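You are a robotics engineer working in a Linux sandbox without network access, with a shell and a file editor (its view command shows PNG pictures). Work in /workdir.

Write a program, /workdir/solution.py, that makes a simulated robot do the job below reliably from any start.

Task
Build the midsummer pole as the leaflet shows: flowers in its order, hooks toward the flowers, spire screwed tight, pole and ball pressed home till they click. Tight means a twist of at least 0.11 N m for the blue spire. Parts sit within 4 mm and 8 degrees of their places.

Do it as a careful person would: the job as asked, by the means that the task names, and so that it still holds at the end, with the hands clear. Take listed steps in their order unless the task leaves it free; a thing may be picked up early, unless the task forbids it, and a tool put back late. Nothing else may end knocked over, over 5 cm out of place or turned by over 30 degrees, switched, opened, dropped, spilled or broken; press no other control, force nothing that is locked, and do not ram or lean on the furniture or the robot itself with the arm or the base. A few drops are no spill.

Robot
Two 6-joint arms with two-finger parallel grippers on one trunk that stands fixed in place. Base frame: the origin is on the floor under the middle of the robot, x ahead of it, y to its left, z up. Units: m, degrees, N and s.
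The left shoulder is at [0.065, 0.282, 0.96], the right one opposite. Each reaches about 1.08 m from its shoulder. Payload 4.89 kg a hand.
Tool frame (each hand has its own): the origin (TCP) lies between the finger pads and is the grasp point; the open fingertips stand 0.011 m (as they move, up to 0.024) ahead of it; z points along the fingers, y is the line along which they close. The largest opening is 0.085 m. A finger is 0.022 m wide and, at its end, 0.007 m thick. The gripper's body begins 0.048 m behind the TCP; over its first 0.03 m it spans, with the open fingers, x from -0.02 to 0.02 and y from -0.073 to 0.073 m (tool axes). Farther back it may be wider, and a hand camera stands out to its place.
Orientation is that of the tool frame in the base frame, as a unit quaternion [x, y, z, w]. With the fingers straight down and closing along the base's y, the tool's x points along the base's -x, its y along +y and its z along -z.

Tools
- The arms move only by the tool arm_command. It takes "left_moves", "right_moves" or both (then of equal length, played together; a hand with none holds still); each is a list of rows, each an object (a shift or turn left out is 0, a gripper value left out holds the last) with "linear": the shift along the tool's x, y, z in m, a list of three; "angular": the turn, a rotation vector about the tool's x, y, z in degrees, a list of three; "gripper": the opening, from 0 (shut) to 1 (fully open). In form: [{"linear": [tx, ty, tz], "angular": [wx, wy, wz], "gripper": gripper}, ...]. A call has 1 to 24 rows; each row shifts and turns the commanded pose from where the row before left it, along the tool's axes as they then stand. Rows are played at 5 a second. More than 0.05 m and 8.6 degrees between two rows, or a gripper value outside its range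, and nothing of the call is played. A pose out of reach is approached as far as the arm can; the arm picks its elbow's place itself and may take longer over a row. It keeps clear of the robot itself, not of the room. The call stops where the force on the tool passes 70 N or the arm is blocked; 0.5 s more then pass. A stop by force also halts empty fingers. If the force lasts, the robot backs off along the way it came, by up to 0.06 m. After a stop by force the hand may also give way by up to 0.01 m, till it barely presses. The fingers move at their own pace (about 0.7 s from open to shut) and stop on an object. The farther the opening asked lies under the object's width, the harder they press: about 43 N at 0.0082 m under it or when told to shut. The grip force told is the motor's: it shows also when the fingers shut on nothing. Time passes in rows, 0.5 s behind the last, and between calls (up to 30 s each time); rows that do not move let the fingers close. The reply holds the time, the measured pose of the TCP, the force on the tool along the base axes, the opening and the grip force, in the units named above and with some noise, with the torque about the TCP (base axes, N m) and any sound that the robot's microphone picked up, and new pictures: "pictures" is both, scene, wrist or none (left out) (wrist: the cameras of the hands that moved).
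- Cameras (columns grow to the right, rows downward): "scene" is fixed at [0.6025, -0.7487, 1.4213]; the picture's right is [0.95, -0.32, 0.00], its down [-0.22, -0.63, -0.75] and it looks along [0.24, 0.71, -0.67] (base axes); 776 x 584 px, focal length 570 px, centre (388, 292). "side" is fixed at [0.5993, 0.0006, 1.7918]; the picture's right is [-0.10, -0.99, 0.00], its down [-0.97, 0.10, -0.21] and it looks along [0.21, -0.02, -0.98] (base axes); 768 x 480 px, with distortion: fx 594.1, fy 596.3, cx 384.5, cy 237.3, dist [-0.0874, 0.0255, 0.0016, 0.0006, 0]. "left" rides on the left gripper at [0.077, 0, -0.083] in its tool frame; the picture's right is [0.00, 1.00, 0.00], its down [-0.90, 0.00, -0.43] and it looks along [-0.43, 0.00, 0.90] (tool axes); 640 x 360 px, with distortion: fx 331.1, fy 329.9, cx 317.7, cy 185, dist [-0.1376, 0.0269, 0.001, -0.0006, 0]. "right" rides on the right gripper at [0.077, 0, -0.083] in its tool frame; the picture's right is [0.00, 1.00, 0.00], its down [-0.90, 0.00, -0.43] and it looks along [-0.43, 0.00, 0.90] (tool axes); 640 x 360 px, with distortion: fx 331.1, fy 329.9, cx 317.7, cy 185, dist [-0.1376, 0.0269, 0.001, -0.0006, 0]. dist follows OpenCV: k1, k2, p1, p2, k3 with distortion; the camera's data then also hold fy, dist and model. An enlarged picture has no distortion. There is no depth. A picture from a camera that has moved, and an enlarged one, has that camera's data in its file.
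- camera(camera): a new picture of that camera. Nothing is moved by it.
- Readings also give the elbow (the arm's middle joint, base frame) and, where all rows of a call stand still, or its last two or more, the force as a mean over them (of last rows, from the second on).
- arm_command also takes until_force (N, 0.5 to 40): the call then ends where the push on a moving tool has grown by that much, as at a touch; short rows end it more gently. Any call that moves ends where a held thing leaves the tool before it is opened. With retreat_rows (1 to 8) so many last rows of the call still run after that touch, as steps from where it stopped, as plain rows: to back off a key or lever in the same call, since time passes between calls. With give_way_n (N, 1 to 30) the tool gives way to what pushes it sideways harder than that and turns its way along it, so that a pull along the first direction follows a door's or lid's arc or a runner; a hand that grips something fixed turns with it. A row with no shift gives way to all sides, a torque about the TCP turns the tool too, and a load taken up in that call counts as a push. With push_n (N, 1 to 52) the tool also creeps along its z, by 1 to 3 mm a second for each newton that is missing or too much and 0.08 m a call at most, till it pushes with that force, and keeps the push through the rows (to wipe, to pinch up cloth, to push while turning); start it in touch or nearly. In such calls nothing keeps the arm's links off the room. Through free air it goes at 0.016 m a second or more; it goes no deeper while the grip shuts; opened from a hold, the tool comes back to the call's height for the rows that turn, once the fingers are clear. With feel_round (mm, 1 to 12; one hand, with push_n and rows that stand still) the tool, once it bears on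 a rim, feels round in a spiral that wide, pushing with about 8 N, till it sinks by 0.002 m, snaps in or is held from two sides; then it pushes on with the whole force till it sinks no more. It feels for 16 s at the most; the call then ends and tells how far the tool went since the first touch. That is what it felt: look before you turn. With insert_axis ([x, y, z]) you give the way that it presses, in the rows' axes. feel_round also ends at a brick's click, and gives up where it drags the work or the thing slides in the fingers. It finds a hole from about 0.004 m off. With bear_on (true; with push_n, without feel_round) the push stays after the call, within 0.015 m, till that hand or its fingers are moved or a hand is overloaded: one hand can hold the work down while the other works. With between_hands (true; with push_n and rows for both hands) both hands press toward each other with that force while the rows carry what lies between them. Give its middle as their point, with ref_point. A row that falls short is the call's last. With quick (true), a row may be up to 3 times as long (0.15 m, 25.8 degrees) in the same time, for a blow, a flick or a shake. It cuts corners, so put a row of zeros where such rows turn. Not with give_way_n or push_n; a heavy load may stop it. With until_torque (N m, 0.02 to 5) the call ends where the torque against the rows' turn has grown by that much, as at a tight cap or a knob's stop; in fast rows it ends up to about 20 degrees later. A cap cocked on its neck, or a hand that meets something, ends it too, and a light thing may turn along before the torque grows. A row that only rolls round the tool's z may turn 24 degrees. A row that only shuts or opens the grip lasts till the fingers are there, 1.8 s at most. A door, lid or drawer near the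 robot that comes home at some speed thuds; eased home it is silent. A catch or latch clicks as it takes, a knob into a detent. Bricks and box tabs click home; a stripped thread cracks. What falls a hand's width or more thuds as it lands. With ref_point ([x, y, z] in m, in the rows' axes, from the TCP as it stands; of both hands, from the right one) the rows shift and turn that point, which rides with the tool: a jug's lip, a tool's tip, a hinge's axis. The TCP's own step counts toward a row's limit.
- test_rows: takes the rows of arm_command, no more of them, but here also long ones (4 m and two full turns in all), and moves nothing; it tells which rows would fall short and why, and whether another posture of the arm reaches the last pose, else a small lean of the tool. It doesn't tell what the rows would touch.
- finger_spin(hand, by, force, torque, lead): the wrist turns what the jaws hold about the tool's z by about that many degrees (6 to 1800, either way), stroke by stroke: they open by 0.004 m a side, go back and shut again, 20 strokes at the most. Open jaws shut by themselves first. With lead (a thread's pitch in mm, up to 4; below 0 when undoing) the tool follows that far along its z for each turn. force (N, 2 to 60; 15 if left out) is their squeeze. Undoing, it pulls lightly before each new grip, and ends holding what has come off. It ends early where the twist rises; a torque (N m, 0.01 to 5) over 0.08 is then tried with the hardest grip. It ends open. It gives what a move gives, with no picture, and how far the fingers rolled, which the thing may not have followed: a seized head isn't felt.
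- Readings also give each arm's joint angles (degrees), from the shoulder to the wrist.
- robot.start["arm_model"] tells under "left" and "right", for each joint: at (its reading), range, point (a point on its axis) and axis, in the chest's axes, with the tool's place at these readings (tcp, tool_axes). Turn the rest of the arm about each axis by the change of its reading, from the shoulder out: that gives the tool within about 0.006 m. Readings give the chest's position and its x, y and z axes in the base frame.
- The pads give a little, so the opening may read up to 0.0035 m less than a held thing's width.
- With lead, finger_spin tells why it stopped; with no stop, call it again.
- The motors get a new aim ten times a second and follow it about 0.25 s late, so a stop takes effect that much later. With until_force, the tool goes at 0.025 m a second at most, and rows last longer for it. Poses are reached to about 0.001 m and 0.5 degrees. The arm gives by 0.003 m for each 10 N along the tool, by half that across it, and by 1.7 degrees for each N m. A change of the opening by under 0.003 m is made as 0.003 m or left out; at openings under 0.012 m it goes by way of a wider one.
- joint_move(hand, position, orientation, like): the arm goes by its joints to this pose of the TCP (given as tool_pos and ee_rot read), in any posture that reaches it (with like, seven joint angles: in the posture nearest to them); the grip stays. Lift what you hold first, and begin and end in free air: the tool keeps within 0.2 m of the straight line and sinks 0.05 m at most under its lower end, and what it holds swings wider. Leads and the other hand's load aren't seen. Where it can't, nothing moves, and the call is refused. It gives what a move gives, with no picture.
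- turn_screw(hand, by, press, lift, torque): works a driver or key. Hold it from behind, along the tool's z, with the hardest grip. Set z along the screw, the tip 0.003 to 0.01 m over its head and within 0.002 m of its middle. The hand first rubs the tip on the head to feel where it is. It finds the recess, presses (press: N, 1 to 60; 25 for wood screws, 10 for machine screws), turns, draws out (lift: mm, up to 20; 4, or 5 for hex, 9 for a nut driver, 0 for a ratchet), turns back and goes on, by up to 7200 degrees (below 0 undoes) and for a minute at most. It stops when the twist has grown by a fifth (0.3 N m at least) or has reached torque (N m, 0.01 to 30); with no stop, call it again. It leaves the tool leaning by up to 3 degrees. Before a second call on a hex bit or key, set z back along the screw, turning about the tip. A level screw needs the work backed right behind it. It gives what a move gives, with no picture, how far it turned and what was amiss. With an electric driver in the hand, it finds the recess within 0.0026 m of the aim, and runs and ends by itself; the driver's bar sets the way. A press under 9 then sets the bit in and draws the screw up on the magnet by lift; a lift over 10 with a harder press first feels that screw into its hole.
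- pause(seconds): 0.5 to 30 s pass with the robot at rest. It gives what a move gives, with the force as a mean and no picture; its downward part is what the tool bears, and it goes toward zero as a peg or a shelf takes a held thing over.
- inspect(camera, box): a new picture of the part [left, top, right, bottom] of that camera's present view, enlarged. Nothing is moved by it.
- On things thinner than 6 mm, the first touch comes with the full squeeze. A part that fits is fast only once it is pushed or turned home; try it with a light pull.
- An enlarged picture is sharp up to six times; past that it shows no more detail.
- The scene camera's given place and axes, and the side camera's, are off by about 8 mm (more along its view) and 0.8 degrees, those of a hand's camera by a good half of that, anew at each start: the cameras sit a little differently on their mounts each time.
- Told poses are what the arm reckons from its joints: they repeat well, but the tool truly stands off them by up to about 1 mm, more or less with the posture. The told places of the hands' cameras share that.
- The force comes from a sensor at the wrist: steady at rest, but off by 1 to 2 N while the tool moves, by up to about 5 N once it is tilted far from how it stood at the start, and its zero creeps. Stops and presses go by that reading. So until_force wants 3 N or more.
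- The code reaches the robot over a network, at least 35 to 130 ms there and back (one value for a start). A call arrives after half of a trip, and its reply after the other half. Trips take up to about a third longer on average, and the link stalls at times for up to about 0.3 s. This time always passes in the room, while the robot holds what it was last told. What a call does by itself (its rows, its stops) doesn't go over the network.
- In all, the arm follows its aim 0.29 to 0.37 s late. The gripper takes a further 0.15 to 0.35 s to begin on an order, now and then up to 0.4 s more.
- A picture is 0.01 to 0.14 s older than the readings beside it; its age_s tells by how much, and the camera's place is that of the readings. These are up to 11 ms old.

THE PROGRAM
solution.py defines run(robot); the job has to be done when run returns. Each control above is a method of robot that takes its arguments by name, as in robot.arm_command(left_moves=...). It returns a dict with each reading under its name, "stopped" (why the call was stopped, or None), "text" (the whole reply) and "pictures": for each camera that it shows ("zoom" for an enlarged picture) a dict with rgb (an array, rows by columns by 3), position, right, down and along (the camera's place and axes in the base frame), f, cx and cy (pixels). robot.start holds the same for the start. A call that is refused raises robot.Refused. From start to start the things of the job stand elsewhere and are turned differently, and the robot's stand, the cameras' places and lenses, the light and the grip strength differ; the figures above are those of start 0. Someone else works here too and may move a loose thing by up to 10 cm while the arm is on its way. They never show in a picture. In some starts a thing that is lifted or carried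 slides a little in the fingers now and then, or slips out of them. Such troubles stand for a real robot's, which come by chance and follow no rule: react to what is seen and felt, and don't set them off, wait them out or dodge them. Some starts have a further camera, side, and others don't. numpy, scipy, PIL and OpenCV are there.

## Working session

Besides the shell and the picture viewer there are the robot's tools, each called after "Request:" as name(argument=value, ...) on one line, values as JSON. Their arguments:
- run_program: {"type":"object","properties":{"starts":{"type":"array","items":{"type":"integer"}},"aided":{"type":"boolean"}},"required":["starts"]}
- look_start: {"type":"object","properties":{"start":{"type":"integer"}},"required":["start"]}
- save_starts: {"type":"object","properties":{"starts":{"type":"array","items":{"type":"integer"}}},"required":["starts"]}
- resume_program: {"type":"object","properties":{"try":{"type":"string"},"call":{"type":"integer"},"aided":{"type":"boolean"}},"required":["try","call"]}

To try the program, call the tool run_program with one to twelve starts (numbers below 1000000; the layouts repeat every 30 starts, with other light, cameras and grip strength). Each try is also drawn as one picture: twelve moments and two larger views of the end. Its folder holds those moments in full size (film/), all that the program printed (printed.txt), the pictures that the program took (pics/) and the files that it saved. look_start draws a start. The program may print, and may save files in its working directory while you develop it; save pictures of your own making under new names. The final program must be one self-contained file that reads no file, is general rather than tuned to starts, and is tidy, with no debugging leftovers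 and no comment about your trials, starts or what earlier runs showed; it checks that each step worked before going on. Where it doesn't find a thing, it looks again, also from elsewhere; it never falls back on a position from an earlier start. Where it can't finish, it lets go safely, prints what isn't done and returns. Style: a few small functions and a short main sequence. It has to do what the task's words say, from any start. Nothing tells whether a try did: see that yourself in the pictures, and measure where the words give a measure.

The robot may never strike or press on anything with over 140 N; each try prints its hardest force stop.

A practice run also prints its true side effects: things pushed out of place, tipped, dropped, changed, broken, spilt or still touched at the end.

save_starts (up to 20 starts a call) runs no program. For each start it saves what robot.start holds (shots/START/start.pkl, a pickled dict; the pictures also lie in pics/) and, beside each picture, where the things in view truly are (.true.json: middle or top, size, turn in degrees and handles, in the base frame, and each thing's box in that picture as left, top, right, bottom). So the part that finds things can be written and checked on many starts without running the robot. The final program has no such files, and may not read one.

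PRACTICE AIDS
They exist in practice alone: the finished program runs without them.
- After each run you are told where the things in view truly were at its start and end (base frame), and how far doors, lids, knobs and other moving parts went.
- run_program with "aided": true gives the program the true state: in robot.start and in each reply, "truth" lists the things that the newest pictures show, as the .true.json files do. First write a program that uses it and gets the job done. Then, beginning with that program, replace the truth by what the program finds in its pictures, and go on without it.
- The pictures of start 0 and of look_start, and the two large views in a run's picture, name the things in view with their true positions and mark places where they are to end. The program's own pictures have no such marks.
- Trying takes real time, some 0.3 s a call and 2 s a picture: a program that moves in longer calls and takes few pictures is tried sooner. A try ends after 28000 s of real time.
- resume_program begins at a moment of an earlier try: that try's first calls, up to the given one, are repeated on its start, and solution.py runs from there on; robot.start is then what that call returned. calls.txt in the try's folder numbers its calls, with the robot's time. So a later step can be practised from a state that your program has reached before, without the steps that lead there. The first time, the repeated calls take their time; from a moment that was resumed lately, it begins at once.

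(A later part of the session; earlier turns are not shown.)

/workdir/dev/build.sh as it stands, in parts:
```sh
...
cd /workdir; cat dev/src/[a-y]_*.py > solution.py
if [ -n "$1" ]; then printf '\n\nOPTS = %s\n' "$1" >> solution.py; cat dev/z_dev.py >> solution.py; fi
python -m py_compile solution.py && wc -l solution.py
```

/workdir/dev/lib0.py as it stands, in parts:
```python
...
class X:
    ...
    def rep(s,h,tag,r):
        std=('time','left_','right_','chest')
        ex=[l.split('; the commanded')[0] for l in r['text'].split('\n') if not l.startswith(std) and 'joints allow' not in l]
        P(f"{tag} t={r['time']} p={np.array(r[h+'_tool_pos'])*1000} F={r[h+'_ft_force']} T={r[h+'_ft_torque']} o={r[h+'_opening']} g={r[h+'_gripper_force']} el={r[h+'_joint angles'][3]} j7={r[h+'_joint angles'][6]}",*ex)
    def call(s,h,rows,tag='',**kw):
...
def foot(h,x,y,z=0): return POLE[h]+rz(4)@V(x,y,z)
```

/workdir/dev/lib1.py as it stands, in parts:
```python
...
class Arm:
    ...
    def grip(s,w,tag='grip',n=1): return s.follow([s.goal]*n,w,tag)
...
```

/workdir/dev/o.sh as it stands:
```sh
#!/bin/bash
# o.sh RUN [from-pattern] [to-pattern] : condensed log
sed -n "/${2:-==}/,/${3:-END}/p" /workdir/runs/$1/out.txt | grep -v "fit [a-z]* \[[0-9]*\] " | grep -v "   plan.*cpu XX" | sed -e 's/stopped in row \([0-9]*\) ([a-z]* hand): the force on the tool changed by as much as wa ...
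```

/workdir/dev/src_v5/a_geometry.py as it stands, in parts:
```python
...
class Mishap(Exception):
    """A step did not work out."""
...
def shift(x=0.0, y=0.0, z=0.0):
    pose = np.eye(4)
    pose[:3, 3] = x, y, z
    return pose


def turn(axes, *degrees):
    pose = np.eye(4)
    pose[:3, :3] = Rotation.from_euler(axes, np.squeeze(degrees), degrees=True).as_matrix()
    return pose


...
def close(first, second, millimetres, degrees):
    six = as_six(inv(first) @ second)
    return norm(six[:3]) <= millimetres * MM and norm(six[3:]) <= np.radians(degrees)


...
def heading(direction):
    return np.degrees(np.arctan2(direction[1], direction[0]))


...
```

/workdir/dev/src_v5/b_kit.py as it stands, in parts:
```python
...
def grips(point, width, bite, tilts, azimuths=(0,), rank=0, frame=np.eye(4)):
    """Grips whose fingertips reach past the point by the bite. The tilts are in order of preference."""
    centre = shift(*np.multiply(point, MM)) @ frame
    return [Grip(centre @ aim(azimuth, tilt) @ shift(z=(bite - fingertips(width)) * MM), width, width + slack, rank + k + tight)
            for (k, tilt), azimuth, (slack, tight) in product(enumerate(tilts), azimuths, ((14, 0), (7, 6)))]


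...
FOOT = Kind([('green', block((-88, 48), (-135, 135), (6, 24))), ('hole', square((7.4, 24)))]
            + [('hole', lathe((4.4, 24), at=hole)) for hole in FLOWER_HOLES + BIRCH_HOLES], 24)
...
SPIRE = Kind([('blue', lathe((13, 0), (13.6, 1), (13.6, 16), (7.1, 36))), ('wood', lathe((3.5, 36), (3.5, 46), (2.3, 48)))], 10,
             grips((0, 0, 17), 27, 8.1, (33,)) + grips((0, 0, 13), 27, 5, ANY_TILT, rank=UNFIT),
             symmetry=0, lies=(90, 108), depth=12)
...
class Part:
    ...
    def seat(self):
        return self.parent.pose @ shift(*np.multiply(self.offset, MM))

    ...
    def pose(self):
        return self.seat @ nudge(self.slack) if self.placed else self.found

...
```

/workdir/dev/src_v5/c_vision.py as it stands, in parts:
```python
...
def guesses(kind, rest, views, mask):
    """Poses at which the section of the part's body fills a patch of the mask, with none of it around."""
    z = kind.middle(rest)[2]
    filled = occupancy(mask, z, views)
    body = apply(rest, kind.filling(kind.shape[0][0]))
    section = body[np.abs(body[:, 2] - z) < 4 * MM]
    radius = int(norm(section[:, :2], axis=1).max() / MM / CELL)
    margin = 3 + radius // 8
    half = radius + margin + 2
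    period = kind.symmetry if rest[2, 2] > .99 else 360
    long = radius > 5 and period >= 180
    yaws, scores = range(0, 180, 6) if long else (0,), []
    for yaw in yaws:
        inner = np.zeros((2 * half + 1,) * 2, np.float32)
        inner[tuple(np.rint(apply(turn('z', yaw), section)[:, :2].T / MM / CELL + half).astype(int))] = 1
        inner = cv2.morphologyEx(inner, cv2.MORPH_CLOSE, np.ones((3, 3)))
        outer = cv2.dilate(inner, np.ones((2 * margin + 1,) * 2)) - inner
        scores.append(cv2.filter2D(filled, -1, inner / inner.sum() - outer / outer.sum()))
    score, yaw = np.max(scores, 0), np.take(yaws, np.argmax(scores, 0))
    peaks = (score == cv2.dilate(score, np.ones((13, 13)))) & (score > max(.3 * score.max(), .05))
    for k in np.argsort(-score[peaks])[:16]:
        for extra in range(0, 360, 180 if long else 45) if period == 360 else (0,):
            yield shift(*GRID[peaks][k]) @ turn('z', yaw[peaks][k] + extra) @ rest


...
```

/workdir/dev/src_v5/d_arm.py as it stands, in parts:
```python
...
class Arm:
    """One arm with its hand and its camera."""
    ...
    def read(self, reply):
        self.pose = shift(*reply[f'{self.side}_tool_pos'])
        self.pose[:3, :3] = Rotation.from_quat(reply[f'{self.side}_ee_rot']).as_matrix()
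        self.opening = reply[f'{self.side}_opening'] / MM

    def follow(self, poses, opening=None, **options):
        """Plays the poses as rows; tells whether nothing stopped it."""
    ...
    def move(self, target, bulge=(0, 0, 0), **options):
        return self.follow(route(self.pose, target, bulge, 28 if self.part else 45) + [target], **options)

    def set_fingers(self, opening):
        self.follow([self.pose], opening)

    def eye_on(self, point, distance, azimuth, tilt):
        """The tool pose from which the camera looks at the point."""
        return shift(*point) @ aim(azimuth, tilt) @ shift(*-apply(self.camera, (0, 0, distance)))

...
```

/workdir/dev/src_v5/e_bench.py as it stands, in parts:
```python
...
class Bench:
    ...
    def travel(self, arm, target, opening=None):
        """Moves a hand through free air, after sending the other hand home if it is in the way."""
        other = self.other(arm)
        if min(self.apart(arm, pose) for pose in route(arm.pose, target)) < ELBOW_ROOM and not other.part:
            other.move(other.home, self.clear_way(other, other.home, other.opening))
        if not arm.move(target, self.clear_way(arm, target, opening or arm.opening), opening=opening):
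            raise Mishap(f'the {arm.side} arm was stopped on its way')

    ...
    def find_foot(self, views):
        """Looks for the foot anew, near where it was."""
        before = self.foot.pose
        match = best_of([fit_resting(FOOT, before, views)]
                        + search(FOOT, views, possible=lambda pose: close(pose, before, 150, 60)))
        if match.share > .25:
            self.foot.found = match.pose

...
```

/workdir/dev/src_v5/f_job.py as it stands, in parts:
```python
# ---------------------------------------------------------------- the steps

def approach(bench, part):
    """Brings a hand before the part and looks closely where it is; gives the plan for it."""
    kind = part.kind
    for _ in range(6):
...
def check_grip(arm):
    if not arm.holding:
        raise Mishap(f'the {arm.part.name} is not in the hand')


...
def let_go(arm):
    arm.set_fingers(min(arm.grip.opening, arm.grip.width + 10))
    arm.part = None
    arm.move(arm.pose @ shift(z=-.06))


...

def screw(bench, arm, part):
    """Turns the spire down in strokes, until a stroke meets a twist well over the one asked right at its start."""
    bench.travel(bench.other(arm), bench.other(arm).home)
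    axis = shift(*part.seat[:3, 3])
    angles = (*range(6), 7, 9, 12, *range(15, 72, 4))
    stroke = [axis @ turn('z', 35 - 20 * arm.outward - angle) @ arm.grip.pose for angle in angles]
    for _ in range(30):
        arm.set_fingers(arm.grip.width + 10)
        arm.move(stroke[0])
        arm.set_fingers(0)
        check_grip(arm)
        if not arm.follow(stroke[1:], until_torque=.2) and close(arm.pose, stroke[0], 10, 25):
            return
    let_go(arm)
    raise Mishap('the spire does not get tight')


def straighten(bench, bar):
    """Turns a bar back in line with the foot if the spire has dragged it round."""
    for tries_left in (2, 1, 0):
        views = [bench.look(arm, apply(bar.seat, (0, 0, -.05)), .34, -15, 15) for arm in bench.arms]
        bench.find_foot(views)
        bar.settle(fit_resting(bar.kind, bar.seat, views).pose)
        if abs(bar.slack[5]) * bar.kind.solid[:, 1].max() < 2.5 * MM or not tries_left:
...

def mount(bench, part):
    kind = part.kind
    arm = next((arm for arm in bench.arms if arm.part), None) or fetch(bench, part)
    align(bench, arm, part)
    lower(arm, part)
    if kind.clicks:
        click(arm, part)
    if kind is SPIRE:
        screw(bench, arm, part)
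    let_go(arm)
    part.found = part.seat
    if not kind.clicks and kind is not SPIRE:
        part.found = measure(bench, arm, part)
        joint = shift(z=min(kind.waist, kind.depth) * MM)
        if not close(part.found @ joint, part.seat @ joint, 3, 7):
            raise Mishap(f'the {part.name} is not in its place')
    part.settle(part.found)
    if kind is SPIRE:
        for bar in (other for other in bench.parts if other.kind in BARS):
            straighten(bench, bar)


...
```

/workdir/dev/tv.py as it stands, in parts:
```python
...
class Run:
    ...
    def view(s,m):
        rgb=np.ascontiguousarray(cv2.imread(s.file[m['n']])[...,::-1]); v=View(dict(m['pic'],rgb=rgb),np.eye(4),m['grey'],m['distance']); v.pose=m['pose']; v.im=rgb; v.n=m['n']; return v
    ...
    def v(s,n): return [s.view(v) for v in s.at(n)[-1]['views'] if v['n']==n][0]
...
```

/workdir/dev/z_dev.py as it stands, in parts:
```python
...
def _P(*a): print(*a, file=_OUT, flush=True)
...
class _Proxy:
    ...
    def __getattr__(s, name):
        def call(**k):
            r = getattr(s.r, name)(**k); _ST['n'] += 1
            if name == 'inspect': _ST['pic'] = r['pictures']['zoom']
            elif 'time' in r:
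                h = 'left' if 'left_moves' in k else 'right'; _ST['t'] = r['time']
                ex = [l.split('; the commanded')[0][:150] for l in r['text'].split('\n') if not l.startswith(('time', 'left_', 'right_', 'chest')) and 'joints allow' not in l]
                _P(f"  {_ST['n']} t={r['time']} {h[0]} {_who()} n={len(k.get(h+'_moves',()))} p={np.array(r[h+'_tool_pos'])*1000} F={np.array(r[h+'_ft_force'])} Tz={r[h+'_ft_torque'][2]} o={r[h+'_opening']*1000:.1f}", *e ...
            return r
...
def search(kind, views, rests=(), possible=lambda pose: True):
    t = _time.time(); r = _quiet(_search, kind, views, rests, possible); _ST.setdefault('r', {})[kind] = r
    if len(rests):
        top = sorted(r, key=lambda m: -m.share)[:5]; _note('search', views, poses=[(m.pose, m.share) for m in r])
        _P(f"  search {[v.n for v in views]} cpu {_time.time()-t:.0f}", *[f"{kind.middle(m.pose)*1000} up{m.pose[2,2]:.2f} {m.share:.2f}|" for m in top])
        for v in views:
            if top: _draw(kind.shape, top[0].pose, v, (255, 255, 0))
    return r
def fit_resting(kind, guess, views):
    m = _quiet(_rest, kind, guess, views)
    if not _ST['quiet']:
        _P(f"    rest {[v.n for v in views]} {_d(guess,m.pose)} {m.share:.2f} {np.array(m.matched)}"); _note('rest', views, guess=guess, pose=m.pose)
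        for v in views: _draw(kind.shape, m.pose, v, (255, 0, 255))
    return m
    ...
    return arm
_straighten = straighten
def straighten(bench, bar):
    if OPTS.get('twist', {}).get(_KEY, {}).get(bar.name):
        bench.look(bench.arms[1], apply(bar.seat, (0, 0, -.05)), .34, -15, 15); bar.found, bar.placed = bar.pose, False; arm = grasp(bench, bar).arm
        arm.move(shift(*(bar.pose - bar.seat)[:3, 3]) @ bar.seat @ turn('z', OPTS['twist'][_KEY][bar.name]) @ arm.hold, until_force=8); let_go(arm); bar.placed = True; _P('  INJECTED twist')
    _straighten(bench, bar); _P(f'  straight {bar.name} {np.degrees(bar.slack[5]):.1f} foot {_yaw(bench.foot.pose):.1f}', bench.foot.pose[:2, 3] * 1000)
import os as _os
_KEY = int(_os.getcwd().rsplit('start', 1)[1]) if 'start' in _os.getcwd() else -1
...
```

```bash
cd /workdir; cat dev/t15.py; dev/o.sh 027_start1 "== left birch" "== pole" | grep -v "travel<look\|stock\|travel<watch\|travel<approach" | cut -c1-175 | head -60; dev/o.sh 027_start5 "== short bar" "== spire" | grep "reg\|measure\|mishap"
```

```text
# offline: the parent's registration, coarse against fine
exec(open('/workdir/dev/tv.py').read())
class FR:
    def __init__(s,S): s.start=S
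def bench_at(d,n):
    B=Bench(FR(pickle.load(open(d+'/start.pkl','rb')))); f=[f for f in sorted(glob.glob(d+'/state*.pkl')) if int(f[-7:-4])<n][-1]; S=pickle.load(open(f,'rb'))
    for r,x in zip(B.racks,S['racks']): r.found=x
    for p in [B.foot]+B.parts: p.found,p.placed,p.slack=S['parts'][p.name]
    return B
if __name__=='__main__':
  for name in sys.argv[1:]:
    R=Run(name); o=[]; sh=[]
    for q in R.rec:
        if q['what']!='measure' or len(q['views'])<2: continue
        B=bench_at(R.dir,q['views'][0]['n']); part=[p for p in B.parts if p.name==q['part']][0]; par=part.parent
        B.foot.found=q['parent']@inv(par.pose)@B.foot.pose; V=[R.view(m) for m in q['views'][:2]]
        shape=[(c,apply(inv(par.pose)@p.pose,cl)) for p in [B.foot]+B.parts if p is par or p.parent is par and p.placed for c,cl in p.kind.shape]
        fr=shift(*par.pose[:3,3]); free=(8,8,0,0,0,5*bool(par.kind.symmetry))
        a=fit(shape,par.pose,V,fr,free); b=fit(shape,par.pose,V,fr,free,(3,3,2,1.2,1.2)); sh.append(max(a.share,b.share))
        spot=part.seat[:3,3]; d=norm(apply(a.pose@inv(par.pose),spot)-apply(b.pose@inv(par.pose),spot))*1000
        if d>.6 or max(a.share,b.share)<.47: o.append(f"{q['part']}@{V[0].n} d{d:.1f} coarse {a.share:.2f} fine {b.share:.2f}")
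    print(name,'min %.2f med %.2f'%(min(sh),np.median(sh)),'; '.join(o),flush=True)
== left birch after call 158 t=334.0
 plan right c3 w33/47 0/35 > 25/35 cpu 0.1
 rest [161] [-0.6 0.2 -0. ] [ 0. -0. 0.] 0.74 [106]
 plan right c3 w33/47 0/35 > 25/35 cpu 0.1
 162 t=343.8 r grasp<fetch n=3 p=[ 898. -252.3 871.4] F=[-1. -0.3 -0.7] Tz=0.05 o=47.3
 163 t=347.2 r grasp<fetch n=4 p=[ 933.1 -252.7 821.6] F=[-1. -0.4 -0.3] Tz=0.07 o=47.3
 164 t=348.8 r set_fingers<grasp n=1 p=[ 933.1 -252.7 821.9] F=[-1.1 -0.3 0. ] Tz=0.05 o=32.9
 165 t=350.4 r withdraw<fetch n=4 p=[ 933. -252.5 867. ] F=[-0.8 -0.3 -1.2] Tz=0.04 o=32.9
 166 t=352.4 r fetch<mount n=6 p=[ 927.4 -165.6 899.7] F=[-0.8 -0.3 -1.3] Tz=0.04 o=32.9
 INJECTED DROP at [ 927.4 -165.6 899.7]
 167 t=353.8 r set_fingers<fetch n=1 p=[ 927.5 -165.9 899.6] F=[-0.8 -0.5 -1. ] Tz=0.06 o=44.9 heard: thud
 168 t=355.3 r set_fingers<fetch n=1 p=[ 927.5 -165.9 899.6] F=[-0.8 -0.5 -0.9] Tz=0.05 o=0.0
 169 t=358.7 r travel<align n=13 p=[911.1 51.1 860.8] F=[-0.3 -0.6 -1.5] Tz=0.05 o=0.0
! mishap: the left birch is not in the hand
 170 t=360.3 r set_fingers<let_go n=1 p=[911.1 51. 860.8] F=[-0.3 -0.5 -1.4] Tz=0.03 o=43.2
 171 t=361.9 r let_go n=4 p=[879.7 37.1 909.6] F=[-0.6 -0.2 -1.8] Tz=-0.01 o=43.2
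 find left birch
 search [173, 175, 177, 179, 181, 183] cpu 4 [ 788. -352.5 754.9] up-0.00 0.74| [ 957.3 -325.6 814. ] up1.00 0.46| [ 794.5 -350. 752.9] up0.23 0.40| [ 694.9 -313.2 759.4] up0.
 search [185, 187, 189] cpu 1 [ 787.2 -352.1 755.2] up-0.01 0.68| [ 793.6 -350.3 754.9] up0.30 0.22| [ 768.3 -372.2 776.2] up0.45 0.16| [ 778.9 -364.8 769.2] up0.46 0.15| [ 78
 found left birch [ 787.2 -352.1 755.2] axis [0.93, 0.37, -0.01]
 plan right c18 w33/47 -159/40^ > 25/51 cpu 0.1
 rest [191] [-0.5 -0.6 0. ] [ 0. 0. -0.] 0.64 [101]
 plan right c22 w33/47 -159/40^ > 25/51 cpu 0.1
 192 t=416.2 r grasp<fetch n=3 p=[ 805. -337.2 826.4] F=[-1. -0.6 0.8] Tz=-0.03 o=47.3 right hand out of reach, approached as far as the arm can: row 1 (row 1: joint 3 at its 
 193 t=419.8 r grasp<fetch n=4 p=[ 792.4 -350. 764.6] F=[-0.4 -0.6 0.7] Tz=-0.05 o=47.3
 194 t=422.0 r set_fingers<grasp n=1 p=[ 792.4 -350.4 765.2] F=[0.8 0. 3.3] Tz=0.0 o=32.4
 195 t=423.5 r withdraw<fetch n=4 p=[ 792.5 -350.4 809.2] F=[-0.4 -0.7 -0.2] Tz=-0.07 o=32.4
 196 t=429.2 r travel<align n=24 p=[908.7 50.6 859.7] F=[-1.1 -0.6 -2.5] Tz=0.03 o=32.4
 reg [198, 199] [ 0.5 -0.4 0. ] [-0. 0. 0.] 0.67 [144 220] drift [0.5 0.7]
 measure vs seat [-2.6 4.6 38.4] [ 3.5 1.8 -0.2] | vs guess [-1.2 4. -1.8] [ 3.3 1.6 -0. ] held 0.59 [79 63]
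 200 t=436.4 r lower<mount n=3 p=[909.6 51. 842.4] F=[-1.2 -0.6 -2.4] Tz=0.05 o=32.4
 201 t=440.6 r lower<mount n=17 p=[909.2 50.7 821.2] F=[-1.2 -0.5 0.4] Tz=0.04 o=32.4
 202 t=442.0 r set_fingers<let_go n=1 p=[909.4 50.5 819.1] F=[-1.2 -0.4 -2.3] Tz=0.02 o=42.7
 203 t=443.6 r let_go<mount n=4 p=[865.9 33.2 857.1] F=[-1. -0.2 -3.1] Tz=0.0 o=42.7
 reg [204, 205] [0.1 0.2 0. ] [-0. -0. 0.] 0.57 [157 201] drift [0.6 0.5]
 measure vs seat [ 0.7 0.2 -0.4] [-0.2 -0. 0. ] | vs guess [ 0.7 0.2 -0.4] [-0.2 -0. 0. ] free 0.65 [81 87]
== right birch after call 205 t=443.6
 find right birch
 search [207, 209, 211, 213, 215, 217] cpu 4 [ 957.3 -325.4 814. ] up1.00 0.51| [ 761.8 -378.1 770.8] up0.78 0.28| [1138. 82.1 762.2] up0.25 0.26| [ 980.1 -329. 786.6] up0.35 
 search [219, 221, 223] cpu 1 [ 957.9 -325.4 814. ] up1.00 0.62| [ 957.9 -325.4 814. ] up1.00 0.62|
 found right birch [ 957.9 -325.4 814. ] axis [0.0, -0.0, 1.0]
 plan right c2 w33/47 0/35 > 10/35 cpu 0.1
 rest [225] [-1.2 0.2 -0. ] [ 0. -0. 0.] 0.75 [109]
 plan right c2 w33/47 0/35 > 10/35 cpu 0.2
 226 t=497.3 r grasp<fetch n=3 p=[ 915.1 -325. 871.2] F=[-0.5 -0.3 -0.7] Tz=0.05 o=46.8
 227 t=500.7 r grasp<fetch n=4 p=[ 949.8 -325.4 821.4] F=[-0.8 -0.5 -0.4] Tz=0.07 o=46.8
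 228 t=502.9 r set_fingers<grasp n=1 p=[ 949.8 -325.3 821.5] F=[-0.9 -0.2 -0.1] Tz=0.07 o=32.9
 229 t=504.5 r withdraw<fetch n=4 p=[ 949.9 -325.2 866.5] F=[-1. -0.1 -1.4] Tz=0.02 o=32.9
 230 t=507.5 r travel<align n=11 p=[ 891.7 -156.2 862.7] F=[-0.8 -0.6 -1. ] Tz=0.06 o=32.9
 reg [232, 233] [-0.6 -0.7 -0. ] [ 0. 0. -0.] 0.80 [ 86 134] drift [0.3 0.4]
 measure vs seat [ 2. 1.1 40.8] [0.9 0.1 0.3] | vs guess [ 1.6 0. -0.1] [ 0.5 -0. 0. ] held 0.70 [63 88]
 234 t=515.0 r lower<mount n=3 p=[ 889.5 -156.9 843.2] F=[-0.3 -0.2 -0.9] Tz=0.02 o=32.9
 235 t=519.1 r lower<mount n=17 p=[ 889.6 -156.9 821.4] F=[-0.7 -0.2 1.8] Tz=0.02 o=32.9
 236 t=520.5 r set_fingers<let_go n=1 p=[ 889.8 -156.8 819.3] F=[-1. 0. -0.7] Tz=0.01 o=42.7
 237 t=521.9 r let_go<mount n=3 p=[ 855.4 -162.1 868.4] F=[-0.3 -0.1 -1.3] Tz=0.02 o=42.7
 reg [238, 239] [0.1 0.2 0. ] [-0. 0. 0.] 0.69 [ 98 146] drift [0.4 0.4]
 measure vs seat [ 0.2 -0.3 -0.4] [ 0. -0. -0.] | vs guess [ 0.2 -0.3 -0.4] [ 0. -0. -0.] free 0.68 [82 93]
== pole after call 239 t=521.9
 reg [263, 264] [0.2 0.2 0. ] [-0. 0. 0.] 0.55 [ 31 187] drift [0.2 0.1]
 measure vs seat [-34.3 6.4 46.3] [ 0. -0.2 0.9] | vs guess [ 0.6 -0.4 0.7] [0.1 0.2 0.7] held 0.73 [147 167]
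 reg [269, 270] [ 1.9 -0.6 -0. ] [-0. 0. 0.] 0.49 [ 51 189] drift [0.6 0.9]
 measure vs seat [-3. 1.2 1.9] [-0.1 -0.7 -0.1] | vs guess [-3. 1.2 1.9] [-0.1 -0.7 -0.1] free 0.61 [122 169]
! mishap: the short bar is not in its place
 reg [279, 280] [-1.6 0.8 -0. ] [-0. 0. 0.] 0.52 [ 24 177] drift [0.2 0.1]
 measure vs seat [-31.9 5.9 45.7] [1.1 1. 0.3] | vs guess [ 0.7 0.4 -1.2] [0.7 0.8 0.4] held 0.75 [143 174]
 reg [285, 286] [ 0.5 -0.4 -0. ] [-0. 0. 0.] 0.48 [ 33 198] drift [0.1 0.2]
 measure vs seat [-1.1 0.8 0.9] [ 0. -0.6 2.2] | vs guess [-1.1 0.8 0.9] [ 0. -0.6 2.2] free 0.71 [146 187]
```

```bash
cd /workdir/dev; cat tv.py; cat > t18.py <<'E'
exec(open('/workdir/dev/t15.py').read().split("if __name__")[0])
import time
for name,ns in (('027_start9',(347,350)),('027_start11',(280,283)),('027_start11',(437,438))):
    R=Run(name); q=[q for q in R.rec if q['what']=='rest' and [v['n'] for v in q['views']]==list(ns)][0]
    V=[R.view(m) for m in q['views']]; before=q['guess']
    t=time.time()
    G=list(guesses(FOOT,FOOT.supplied,V,'green'))
    print(name,'before',before[:2,3].round(3),heading(before[:3,0]).round(),[(g[:2,3].round(3).tolist(),round(heading(g[:3,0]))) for g in G[:8]])
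    print([(m.pose[:2,3].round(3).tolist(),round(heading(m.pose[:3,0])),round(m.share,2)) for m in search(FOOT,V,possible=lambda p: close(p,before,150,60))],time.time()-t)
    for a in (-20,-10,0,10):
        m=fit_resting(FOOT,before@turn('z',a),V); print(a,m.pose[:2,3].round(3),round(heading(m.pose[:3,0])),round(m.share,2))
E
OMP_NUM_THREADS=1 python t18.py
```

```text
import pickle,glob,sys,time,json,os
src=''.join(open(f).read() for f in sorted(glob.glob('/workdir/dev/src/[a-y]_*.py')))
exec(compile(src,'sol','exec'))
np.set_printoptions(precision=2,suppress=True,linewidth=200)
def yaw_of(P): return np.degrees(np.arctan2(-P[0,1],P[1,1]))
def undist(pic):
    if 'dist' not in pic: return pic
    K=np.array([[pic['f'],0,pic['cx']],[0,pic.get('fy',pic['f']),pic['cy']],[0,0,1.]]); K2=K.copy(); K2[1,1]=K2[0,0]
    q={k:v for k,v in pic.items() if k not in('dist','fy')}; q['rgb']=cv2.undistort(pic['rgb'],K,np.array(pic['dist'],float),None,K2); return q
def draw(im,shape,pose,view,col=(255,0,255)):
    for c,p,n in outline(shape,pose,view):
        for u in view.project(p,pose): cv2.circle(im,tuple(np.int32(u*16).tolist()),8,col,-1,cv2.LINE_AA,4)
    return im
def mont(ims,cols,f='/workdir/dev/m1.png'):
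    h=max(i.shape[0] for i in ims); w=max(i.shape[1] for i in ims); R=(len(ims)+cols-1)//cols
    o=np.zeros((R*h,cols*w,3),np.uint8)
    for k,i in enumerate(ims): o[k//cols*h:k//cols*h+i.shape[0],k%cols*w:k%cols*w+i.shape[1]]=i
    cv2.imwrite(f,o[...,::-1])
def things(s):
    out=[]
    for f in glob.glob(f'/workdir/shots/{s}/pics/*.true.json'):
        T=json.load(open(f)); T=T if isinstance(T,list) else T.get('things',T)
        out+=[t for t in T if not any(t['name']==o['name'] and t['centre']==o['centre'] for o in out)]
    return out
class Run:
    def __init__(s,name):
        s.dir=f'/workdir/runs/{name}'; s.rec=pickle.load(open(s.dir+'/rec.pkl','rb')) if os.path.exists(s.dir+'/rec.pkl') else []
        ns=sorted(int(os.path.basename(f)[1:4]) for f in glob.glob(s.dir+'/v*.jpg')); s.file=dict(zip(ns,sorted(glob.glob(s.dir+'/pics/*_zoom.png'))[-len(ns):]))
    def view(s,m):
        rgb=np.ascontiguousarray(cv2.imread(s.file[m['n']])[...,::-1]); v=View(dict(m['pic'],rgb=rgb),np.eye(4),m['grey'],m['distance']); v.pose=m['pose']; v.im=rgb; v.n=m['n']; return v
    def at(s,n): return [r for r in s.rec if any(v['n']==n for v in r['views'])]
    def v(s,n): return [s.view(v) for v in s.at(n)[-1]['views'] if v['n']==n][0]
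PARTS={p.name:p for p in (lambda f,p:[f]+p)(*leaflet())}
def crop(im,u,w=80,h=80,k=4): 
    return cv2.resize(cv2.getRectSubPix(im,(w,h),(float(u[0]),float(u[1]))),None,fx=k,fy=k,interpolation=cv2.INTER_NEAREST)[::-1,::-1]
027_start9 before [ 0.88 -0.05] -5.0 [([0.837, -0.04], 162), ([0.837, -0.04], -18), ([0.885, -0.055], 0), ([0.885, -0.055], 180), ([1.011, -0.049], 174), ([1.011, -0.049], -6), ([0.945, 0.014], 72), ([0.945, 0.014], -108)]
[([0.838, -0.04], -20, np.float64(0.13)), ([0.885, -0.056], -1, np.float64(0.1)), ([1.008, -0.054], -8, np.float64(0.07))] 0.4124021530151367
-20 [ 0.88 -0.05] -20 0.48
-10 [ 0.88 -0.05] -20 0.48
0 [ 0.88 -0.06] -6 0.12
10 [ 0.88 -0.06] 3 0.08
027_start11 before [ 0.86 -0.05] -5.0 [([0.831, -0.037], 156), ([0.831, -0.037], -24), ([0.876, -0.052], 0), ([0.876, -0.052], 180), ([0.945, 0.005], 66), ([0.945, 0.005], -114), ([1.179, 0.098], 90), ([1.179, 0.098], -90)]
[([0.834, -0.037], -26, np.float64(0.12)), ([0.879, -0.05], -2, np.float64(0.09)), ([1.0, -0.032], 27, np.float64(0.08))] 0.40952181816101074
-20 [ 0.87 -0.05] -26 0.46
-10 [ 0.87 -0.05] -21 0.13
0 [ 0.87 -0.05] -7 0.09
10 [ 0.86 -0.05] 2 0.09
027_start11 before [ 0.86 -0.05] -5.0 [([0.843, -0.046], 162), ([0.843, -0.046], -18), ([0.909, -0.049], 0), ([0.909, -0.049], 180), ([1.179, 0.143], 90), ([1.179, 0.143], -90), ([1.08, 0.461], 156), ([1.08, 0.461], -24)]
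[([0.842, -0.048], -19, np.float64(0.11)), ([0.909, -0.053], -1, np.float64(0.07))] 0.3180539608001709
-20 [ 0.88 -0.06] -23 0.25
-10 [ 0.87 -0.05] -13 0.07
0 [ 0.87 -0.05] -6 0.07
10 [ 0.87 -0.05] 6 0.08
```

```bash
cd /workdir/dev; python - <<'E'
import re
def sub(f,a,b):
    s=open('src/'+f).read(); assert s.count(a)==1,(f,a,s.count(a)); open('src/'+f,'w').write(s.replace(a,b))
sub('c_vision.py',"""    peaks = (score == cv2.dilate(score, np.ones((13, 13)))) & (score > max(.3 * score.max(), .05))
""","""    peaks = (score == cv2.dilate(score, np.ones((13, 13)))) & (score > max(.3 * score.max(), .05))
    centre = shift(*section.mean(0)[:2])
""")
sub('c_vision.py',"turn('z', yaw[peaks][k] + extra) @ rest","turn('z', yaw[peaks][k]) @ centre @ turn('z', extra) @ inv(centre) @ rest")
sub('b_kit.py',"grips((0, 0, 17), 27, 8.1, (33,))","grips((1, 0, 19.5), 27, 8.1, (33,))")
sub('e_bench.py',"if match.share > .25:\n            self.foot.found","if match.share > .2:\n            self.foot.found")
sub('d_arm.py',"""    def eye_on(""","""    def twist(self, point):
        \"\"\"The torque on the resting tool about an upright axis through the point.\"\"\"
        reply = self.robot.pause(seconds=.5)
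        force, torque = reply[f'{self.side}_ft_force'], reply[f'{self.side}_ft_torque']
        return torque[2] + np.cross(self.pose[:3, 3] - point, force)[2]

    def eye_on(""")
s=open('src/f_job.py').read()
a=s.index('def screw('); b=s.index('def mount(')
s=s[:a]+'''def screw(bench, arm, part):
    """Turns the spire down in strokes, until it holds a twist well over the one asked."""
    bench.travel(bench.other(arm), bench.other(arm).home)
    axis = part.seat[:3, 3]
    angles = (*range(6), 7, 9, 12, *range(15, 72, 4))
    stroke = [shift(*axis) @ turn('z', 35 - 20 * arm.outward - angle) @ arm.grip.pose for angle in angles]
    arm.set_fingers(arm.grip.width + 10)
    for _ in range(30):
        arm.move(stroke[0])
        if not close(arm.pose, stroke[0], 1.2, 2):
            arm.move(stroke[0])
        arm.set_fingers(0)
        check_grip(arm)
        stopped = not arm.follow(stroke[1:], until_torque=.2)
        held = arm.twist(axis)
        arm.set_fingers(arm.grip.width + 10)
        if held - arm.twist(axis) < -TIGHT and stopped:
            return
    let_go(arm)
    raise Mishap('the spire does not get tight')


'''+s[b:]
s=s.replace('''    if kind is SPIRE:
        for bar in (other for other in bench.parts if other.kind in BARS):
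            straighten(bench, bar)
''','')
s=s.replace("part.seat @ joint, 3, 7)","part.seat @ joint, 4, 7)")
s=s.replace("# ---------------------------------------------------------------- the steps\n","# ---------------------------------------------------------------- the steps\n\nTIGHT = .16     # twist (N m) that the spire has to hold\n\n")
open('src/f_job.py','w').write(s)
z=open('z_dev.py').read()
a=z.index('_straighten = straighten'); b=z.index('import os as _os')
z=z[:a]+'''_twist = Arm.twist
def _tw(s, p):
    r = _twist(s, p); _P(f'  twist {r:.3f} o={s.opening:.0f}'); return r
Arm.twist = _tw
'''+z[b:]
z=z.replace("h = 'left' if 'left_moves' in k else 'right';","h = _ST['h'] = 'left' if 'left_moves' in k else 'right' if 'right_moves' in k else _ST['h'];")
z=z.replace("Tz={r[h+'_ft_torque'][2]}","T={r[h+'_ft_torque']}")
open('z_dev.py','w').write(z)
E
OMP_NUM_THREADS=1 python t18.py | grep float; cat fake.py; grep -n "ft_torque" /workdir/runs/027_start0/*.txt | head -3; cd ..; dev/build.sh "dict(go_on=1, skip=('flower','birch'), stop='large left wreath')"
```

```text
[([0.876, -0.054], -20, np.float64(0.48)), ([0.885, -0.056], -1, np.float64(0.1))] 0.3492119312286377
[([0.87, -0.054], -26, np.float64(0.47)), ([0.879, -0.05], -2, np.float64(0.09)), ([1.0, -0.032], 27, np.float64(0.08))] 0.41080451011657715
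[([0.879, -0.061], -21, np.float64(0.44)), ([0.909, -0.053], -1, np.float64(0.07))] 0.3471405506134033
# kinematic dry run: no pictures, parts known exactly.  args: run dirs (state file) or shot numbers
exec(open('/workdir/dev/tv.py').read())
def layout(s):
    T=things(s); out={}; P=lambda t,z,x=0:shift(*t['centre'][:2],z)@turn('z',t['yaw']+90)@shift(x)
    S=pickle.load(open(f'/workdir/shots/{s}/start.pkl','rb'))
    w={'large':[],'small':[]}; racks=[None]*3; fl=[]
    for t in T:
        n=t['name']
        if 'flower' in n: out[n]=P(t,.746); fl.append(out[n])
        elif 'wreath' in n: w[n.split()[0]].append(P(t,.746))
        elif 'crossbar' in n: out[n.split()[0]+' bar']=P(t,.74,.015)
        elif 'sleeve' in n: out['sleeve']=P(t,.74)
        elif 'foot' in n: out['foot']=P(t,.74,.02)
        elif 'birch' in n: B=P(t,.746); out['left birch']=B; out['right birch']=B@shift(0,-.075); out['pole']=B@shift(0,-.155); racks[1]=B@shift(0,-.08,-.006)
    for k in w:
        for side,p in zip(('left','right'),w[k]): out[f'{k} {side} wreath']=p
    out['spire']=shift(.69,-.07,.74); out['ball']=shift(.70,.02,.74)
    return S,out,racks
def from_run(name):
    d=f'/workdir/runs/{name}'; S=pickle.load(open(sorted(glob.glob(d+'/state*.pkl'))[0],'rb'))
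    racks=S['racks'] if isinstance(S['racks'],list) else pickle.load(open(d+'/racks.pkl','rb'))
    return pickle.load(open(d+'/start.pkl','rb')),{k:v[0] for k,v in S['parts'].items()},racks
class Fake:
    class Refused(Exception): pass
    def __init__(s,S): s.start=S; s.r={k:v for k,v in S.items() if k.startswith(('left_','right_'))}; s.t=0; s.tw=0; s.bad=set()
    def arm_command(s,**k):
        h='left' if 'left_moves' in k else 'right'; arm=B.arms[h=='right']; P=arm.pose; s.t+=.6
        for r in k[h+'_moves']:
            assert norm(r['linear'])<=.05 and norm(r['angular'])<=8.6,r
            P=P@nudge(np.r_[r['linear'],np.radians(r['angular'])]); s.t+=max(.2,norm(r['linear'])/.025*('until_force' in k))
            if 'gripper' in r: s.r[h+'_opening']=r['gripper']*.085 or arm.grip.width*MM; s.t+=.5
            st,roll,pts=arm.posture(P); o=B.other(arm); d=norm(pts[:,None]-o.posture(o.pose)[2],axis=2).min()
            if st>.812: s.bad.add(f'reach {h} {CUR.name}')
            if abs(roll)>172: s.bad.add(f'roll {h} {CUR.name}')
            if d<.16: s.bad.add(f'arms {h} {CUR.name}')
            g=gap(B.obstacles(without=CUR),P,gripper_boxes(round(s.r[h+'_opening']/MM))); s.g=min(s.g,g)
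        s.r[h+'_tool_pos']=P[:3,3]; s.r[h+'_ee_rot']=Rotation.from_matrix(P[:3,:3]).as_quat()
        if 'until_torque' in k:
            s.tw+=1
            if s.tw>3: s.r[h+'_tool_pos']=arm.pose[:3,3]; s.r[h+'_ee_rot']=Rotation.from_matrix(arm.pose[:3,:3]).as_quat(); return dict(s.r,stopped='x',text='')
        return dict(s.r,stopped=None,text='heard: snap'*(k.get('until_force',0)>17))
Arm.view=lambda *a:None
fit_resting=lambda k,g,v:Match(g@turn('z',-5*(k in BARS and len(v)==2 and R.__dict__.setdefault(k,[]).append(1) is None and len(R.__dict__[k])==1)),np.array([99]),np.array([99]))
measure=lambda b,a,p:(watch(b,a,p),a.pose@inv(a.hold) if a.part else p.seat)[1]
def desc(P): z=P[:3,2]; return '%.0f/%.0f%s'%(heading(z),np.degrees(np.arccos(np.clip(-z[2],-1,1))),'^'*int(P[2,0]>0))
Bench.find_foot=lambda *a:None
_pick=grasp
def grasp(b,p):
    r=_pick(b,p); LOG.append(f"{p.name[:7]}:{r.arm.side[0]} c{r.cost:.0f} {desc(p.pose@r.take)}>{desc((p.seat if r.stopover is None else r.stopover)@r.hold)}"+('' if r.stopover is None else f' via {r.stopover[:2,3].round(2)} yaw{yaw_of(r.stopover):.0f} up{r.stopover[2,2]:.0f}')); return r
def setup(s):
    global B,R,CUR,LOG
    S,out,racks=from_run(s) if '_' in s else layout(int(s)); R=Fake(S); B=Bench(R); LOG=[]; CUR=B.foot; R.g=1
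    for v in B.overviews(): pass
    for arm in B.arms:
        for az,t in CALIBRATION: B.look(arm,apply(out['foot'],(-.02,0,.024)),.32,az,t)
    for r,x in zip(B.racks,racks): r.found=x
    for p in [B.foot]+B.parts: p.found=out.get(p.name)
if __name__=='__main__':
  for s in sys.argv[1:]:
    t0=time.time(); setup(s)
    for CUR in B.parts:
        if CUR.found is None: continue
        R.g=1
        try: install(B,CUR); LOG[-1]+=f' g{R.g*1000:.0f}'
        except Mishap as e: LOG.append(f'!!{e}'); CUR.placed=True
    stand_back(B)
    print(s,f'sim {R.t:.0f} cpu {time.time()-t0:.0f}',R.bad,' | '.join(LOG),flush=True)
1306 solution.py
```

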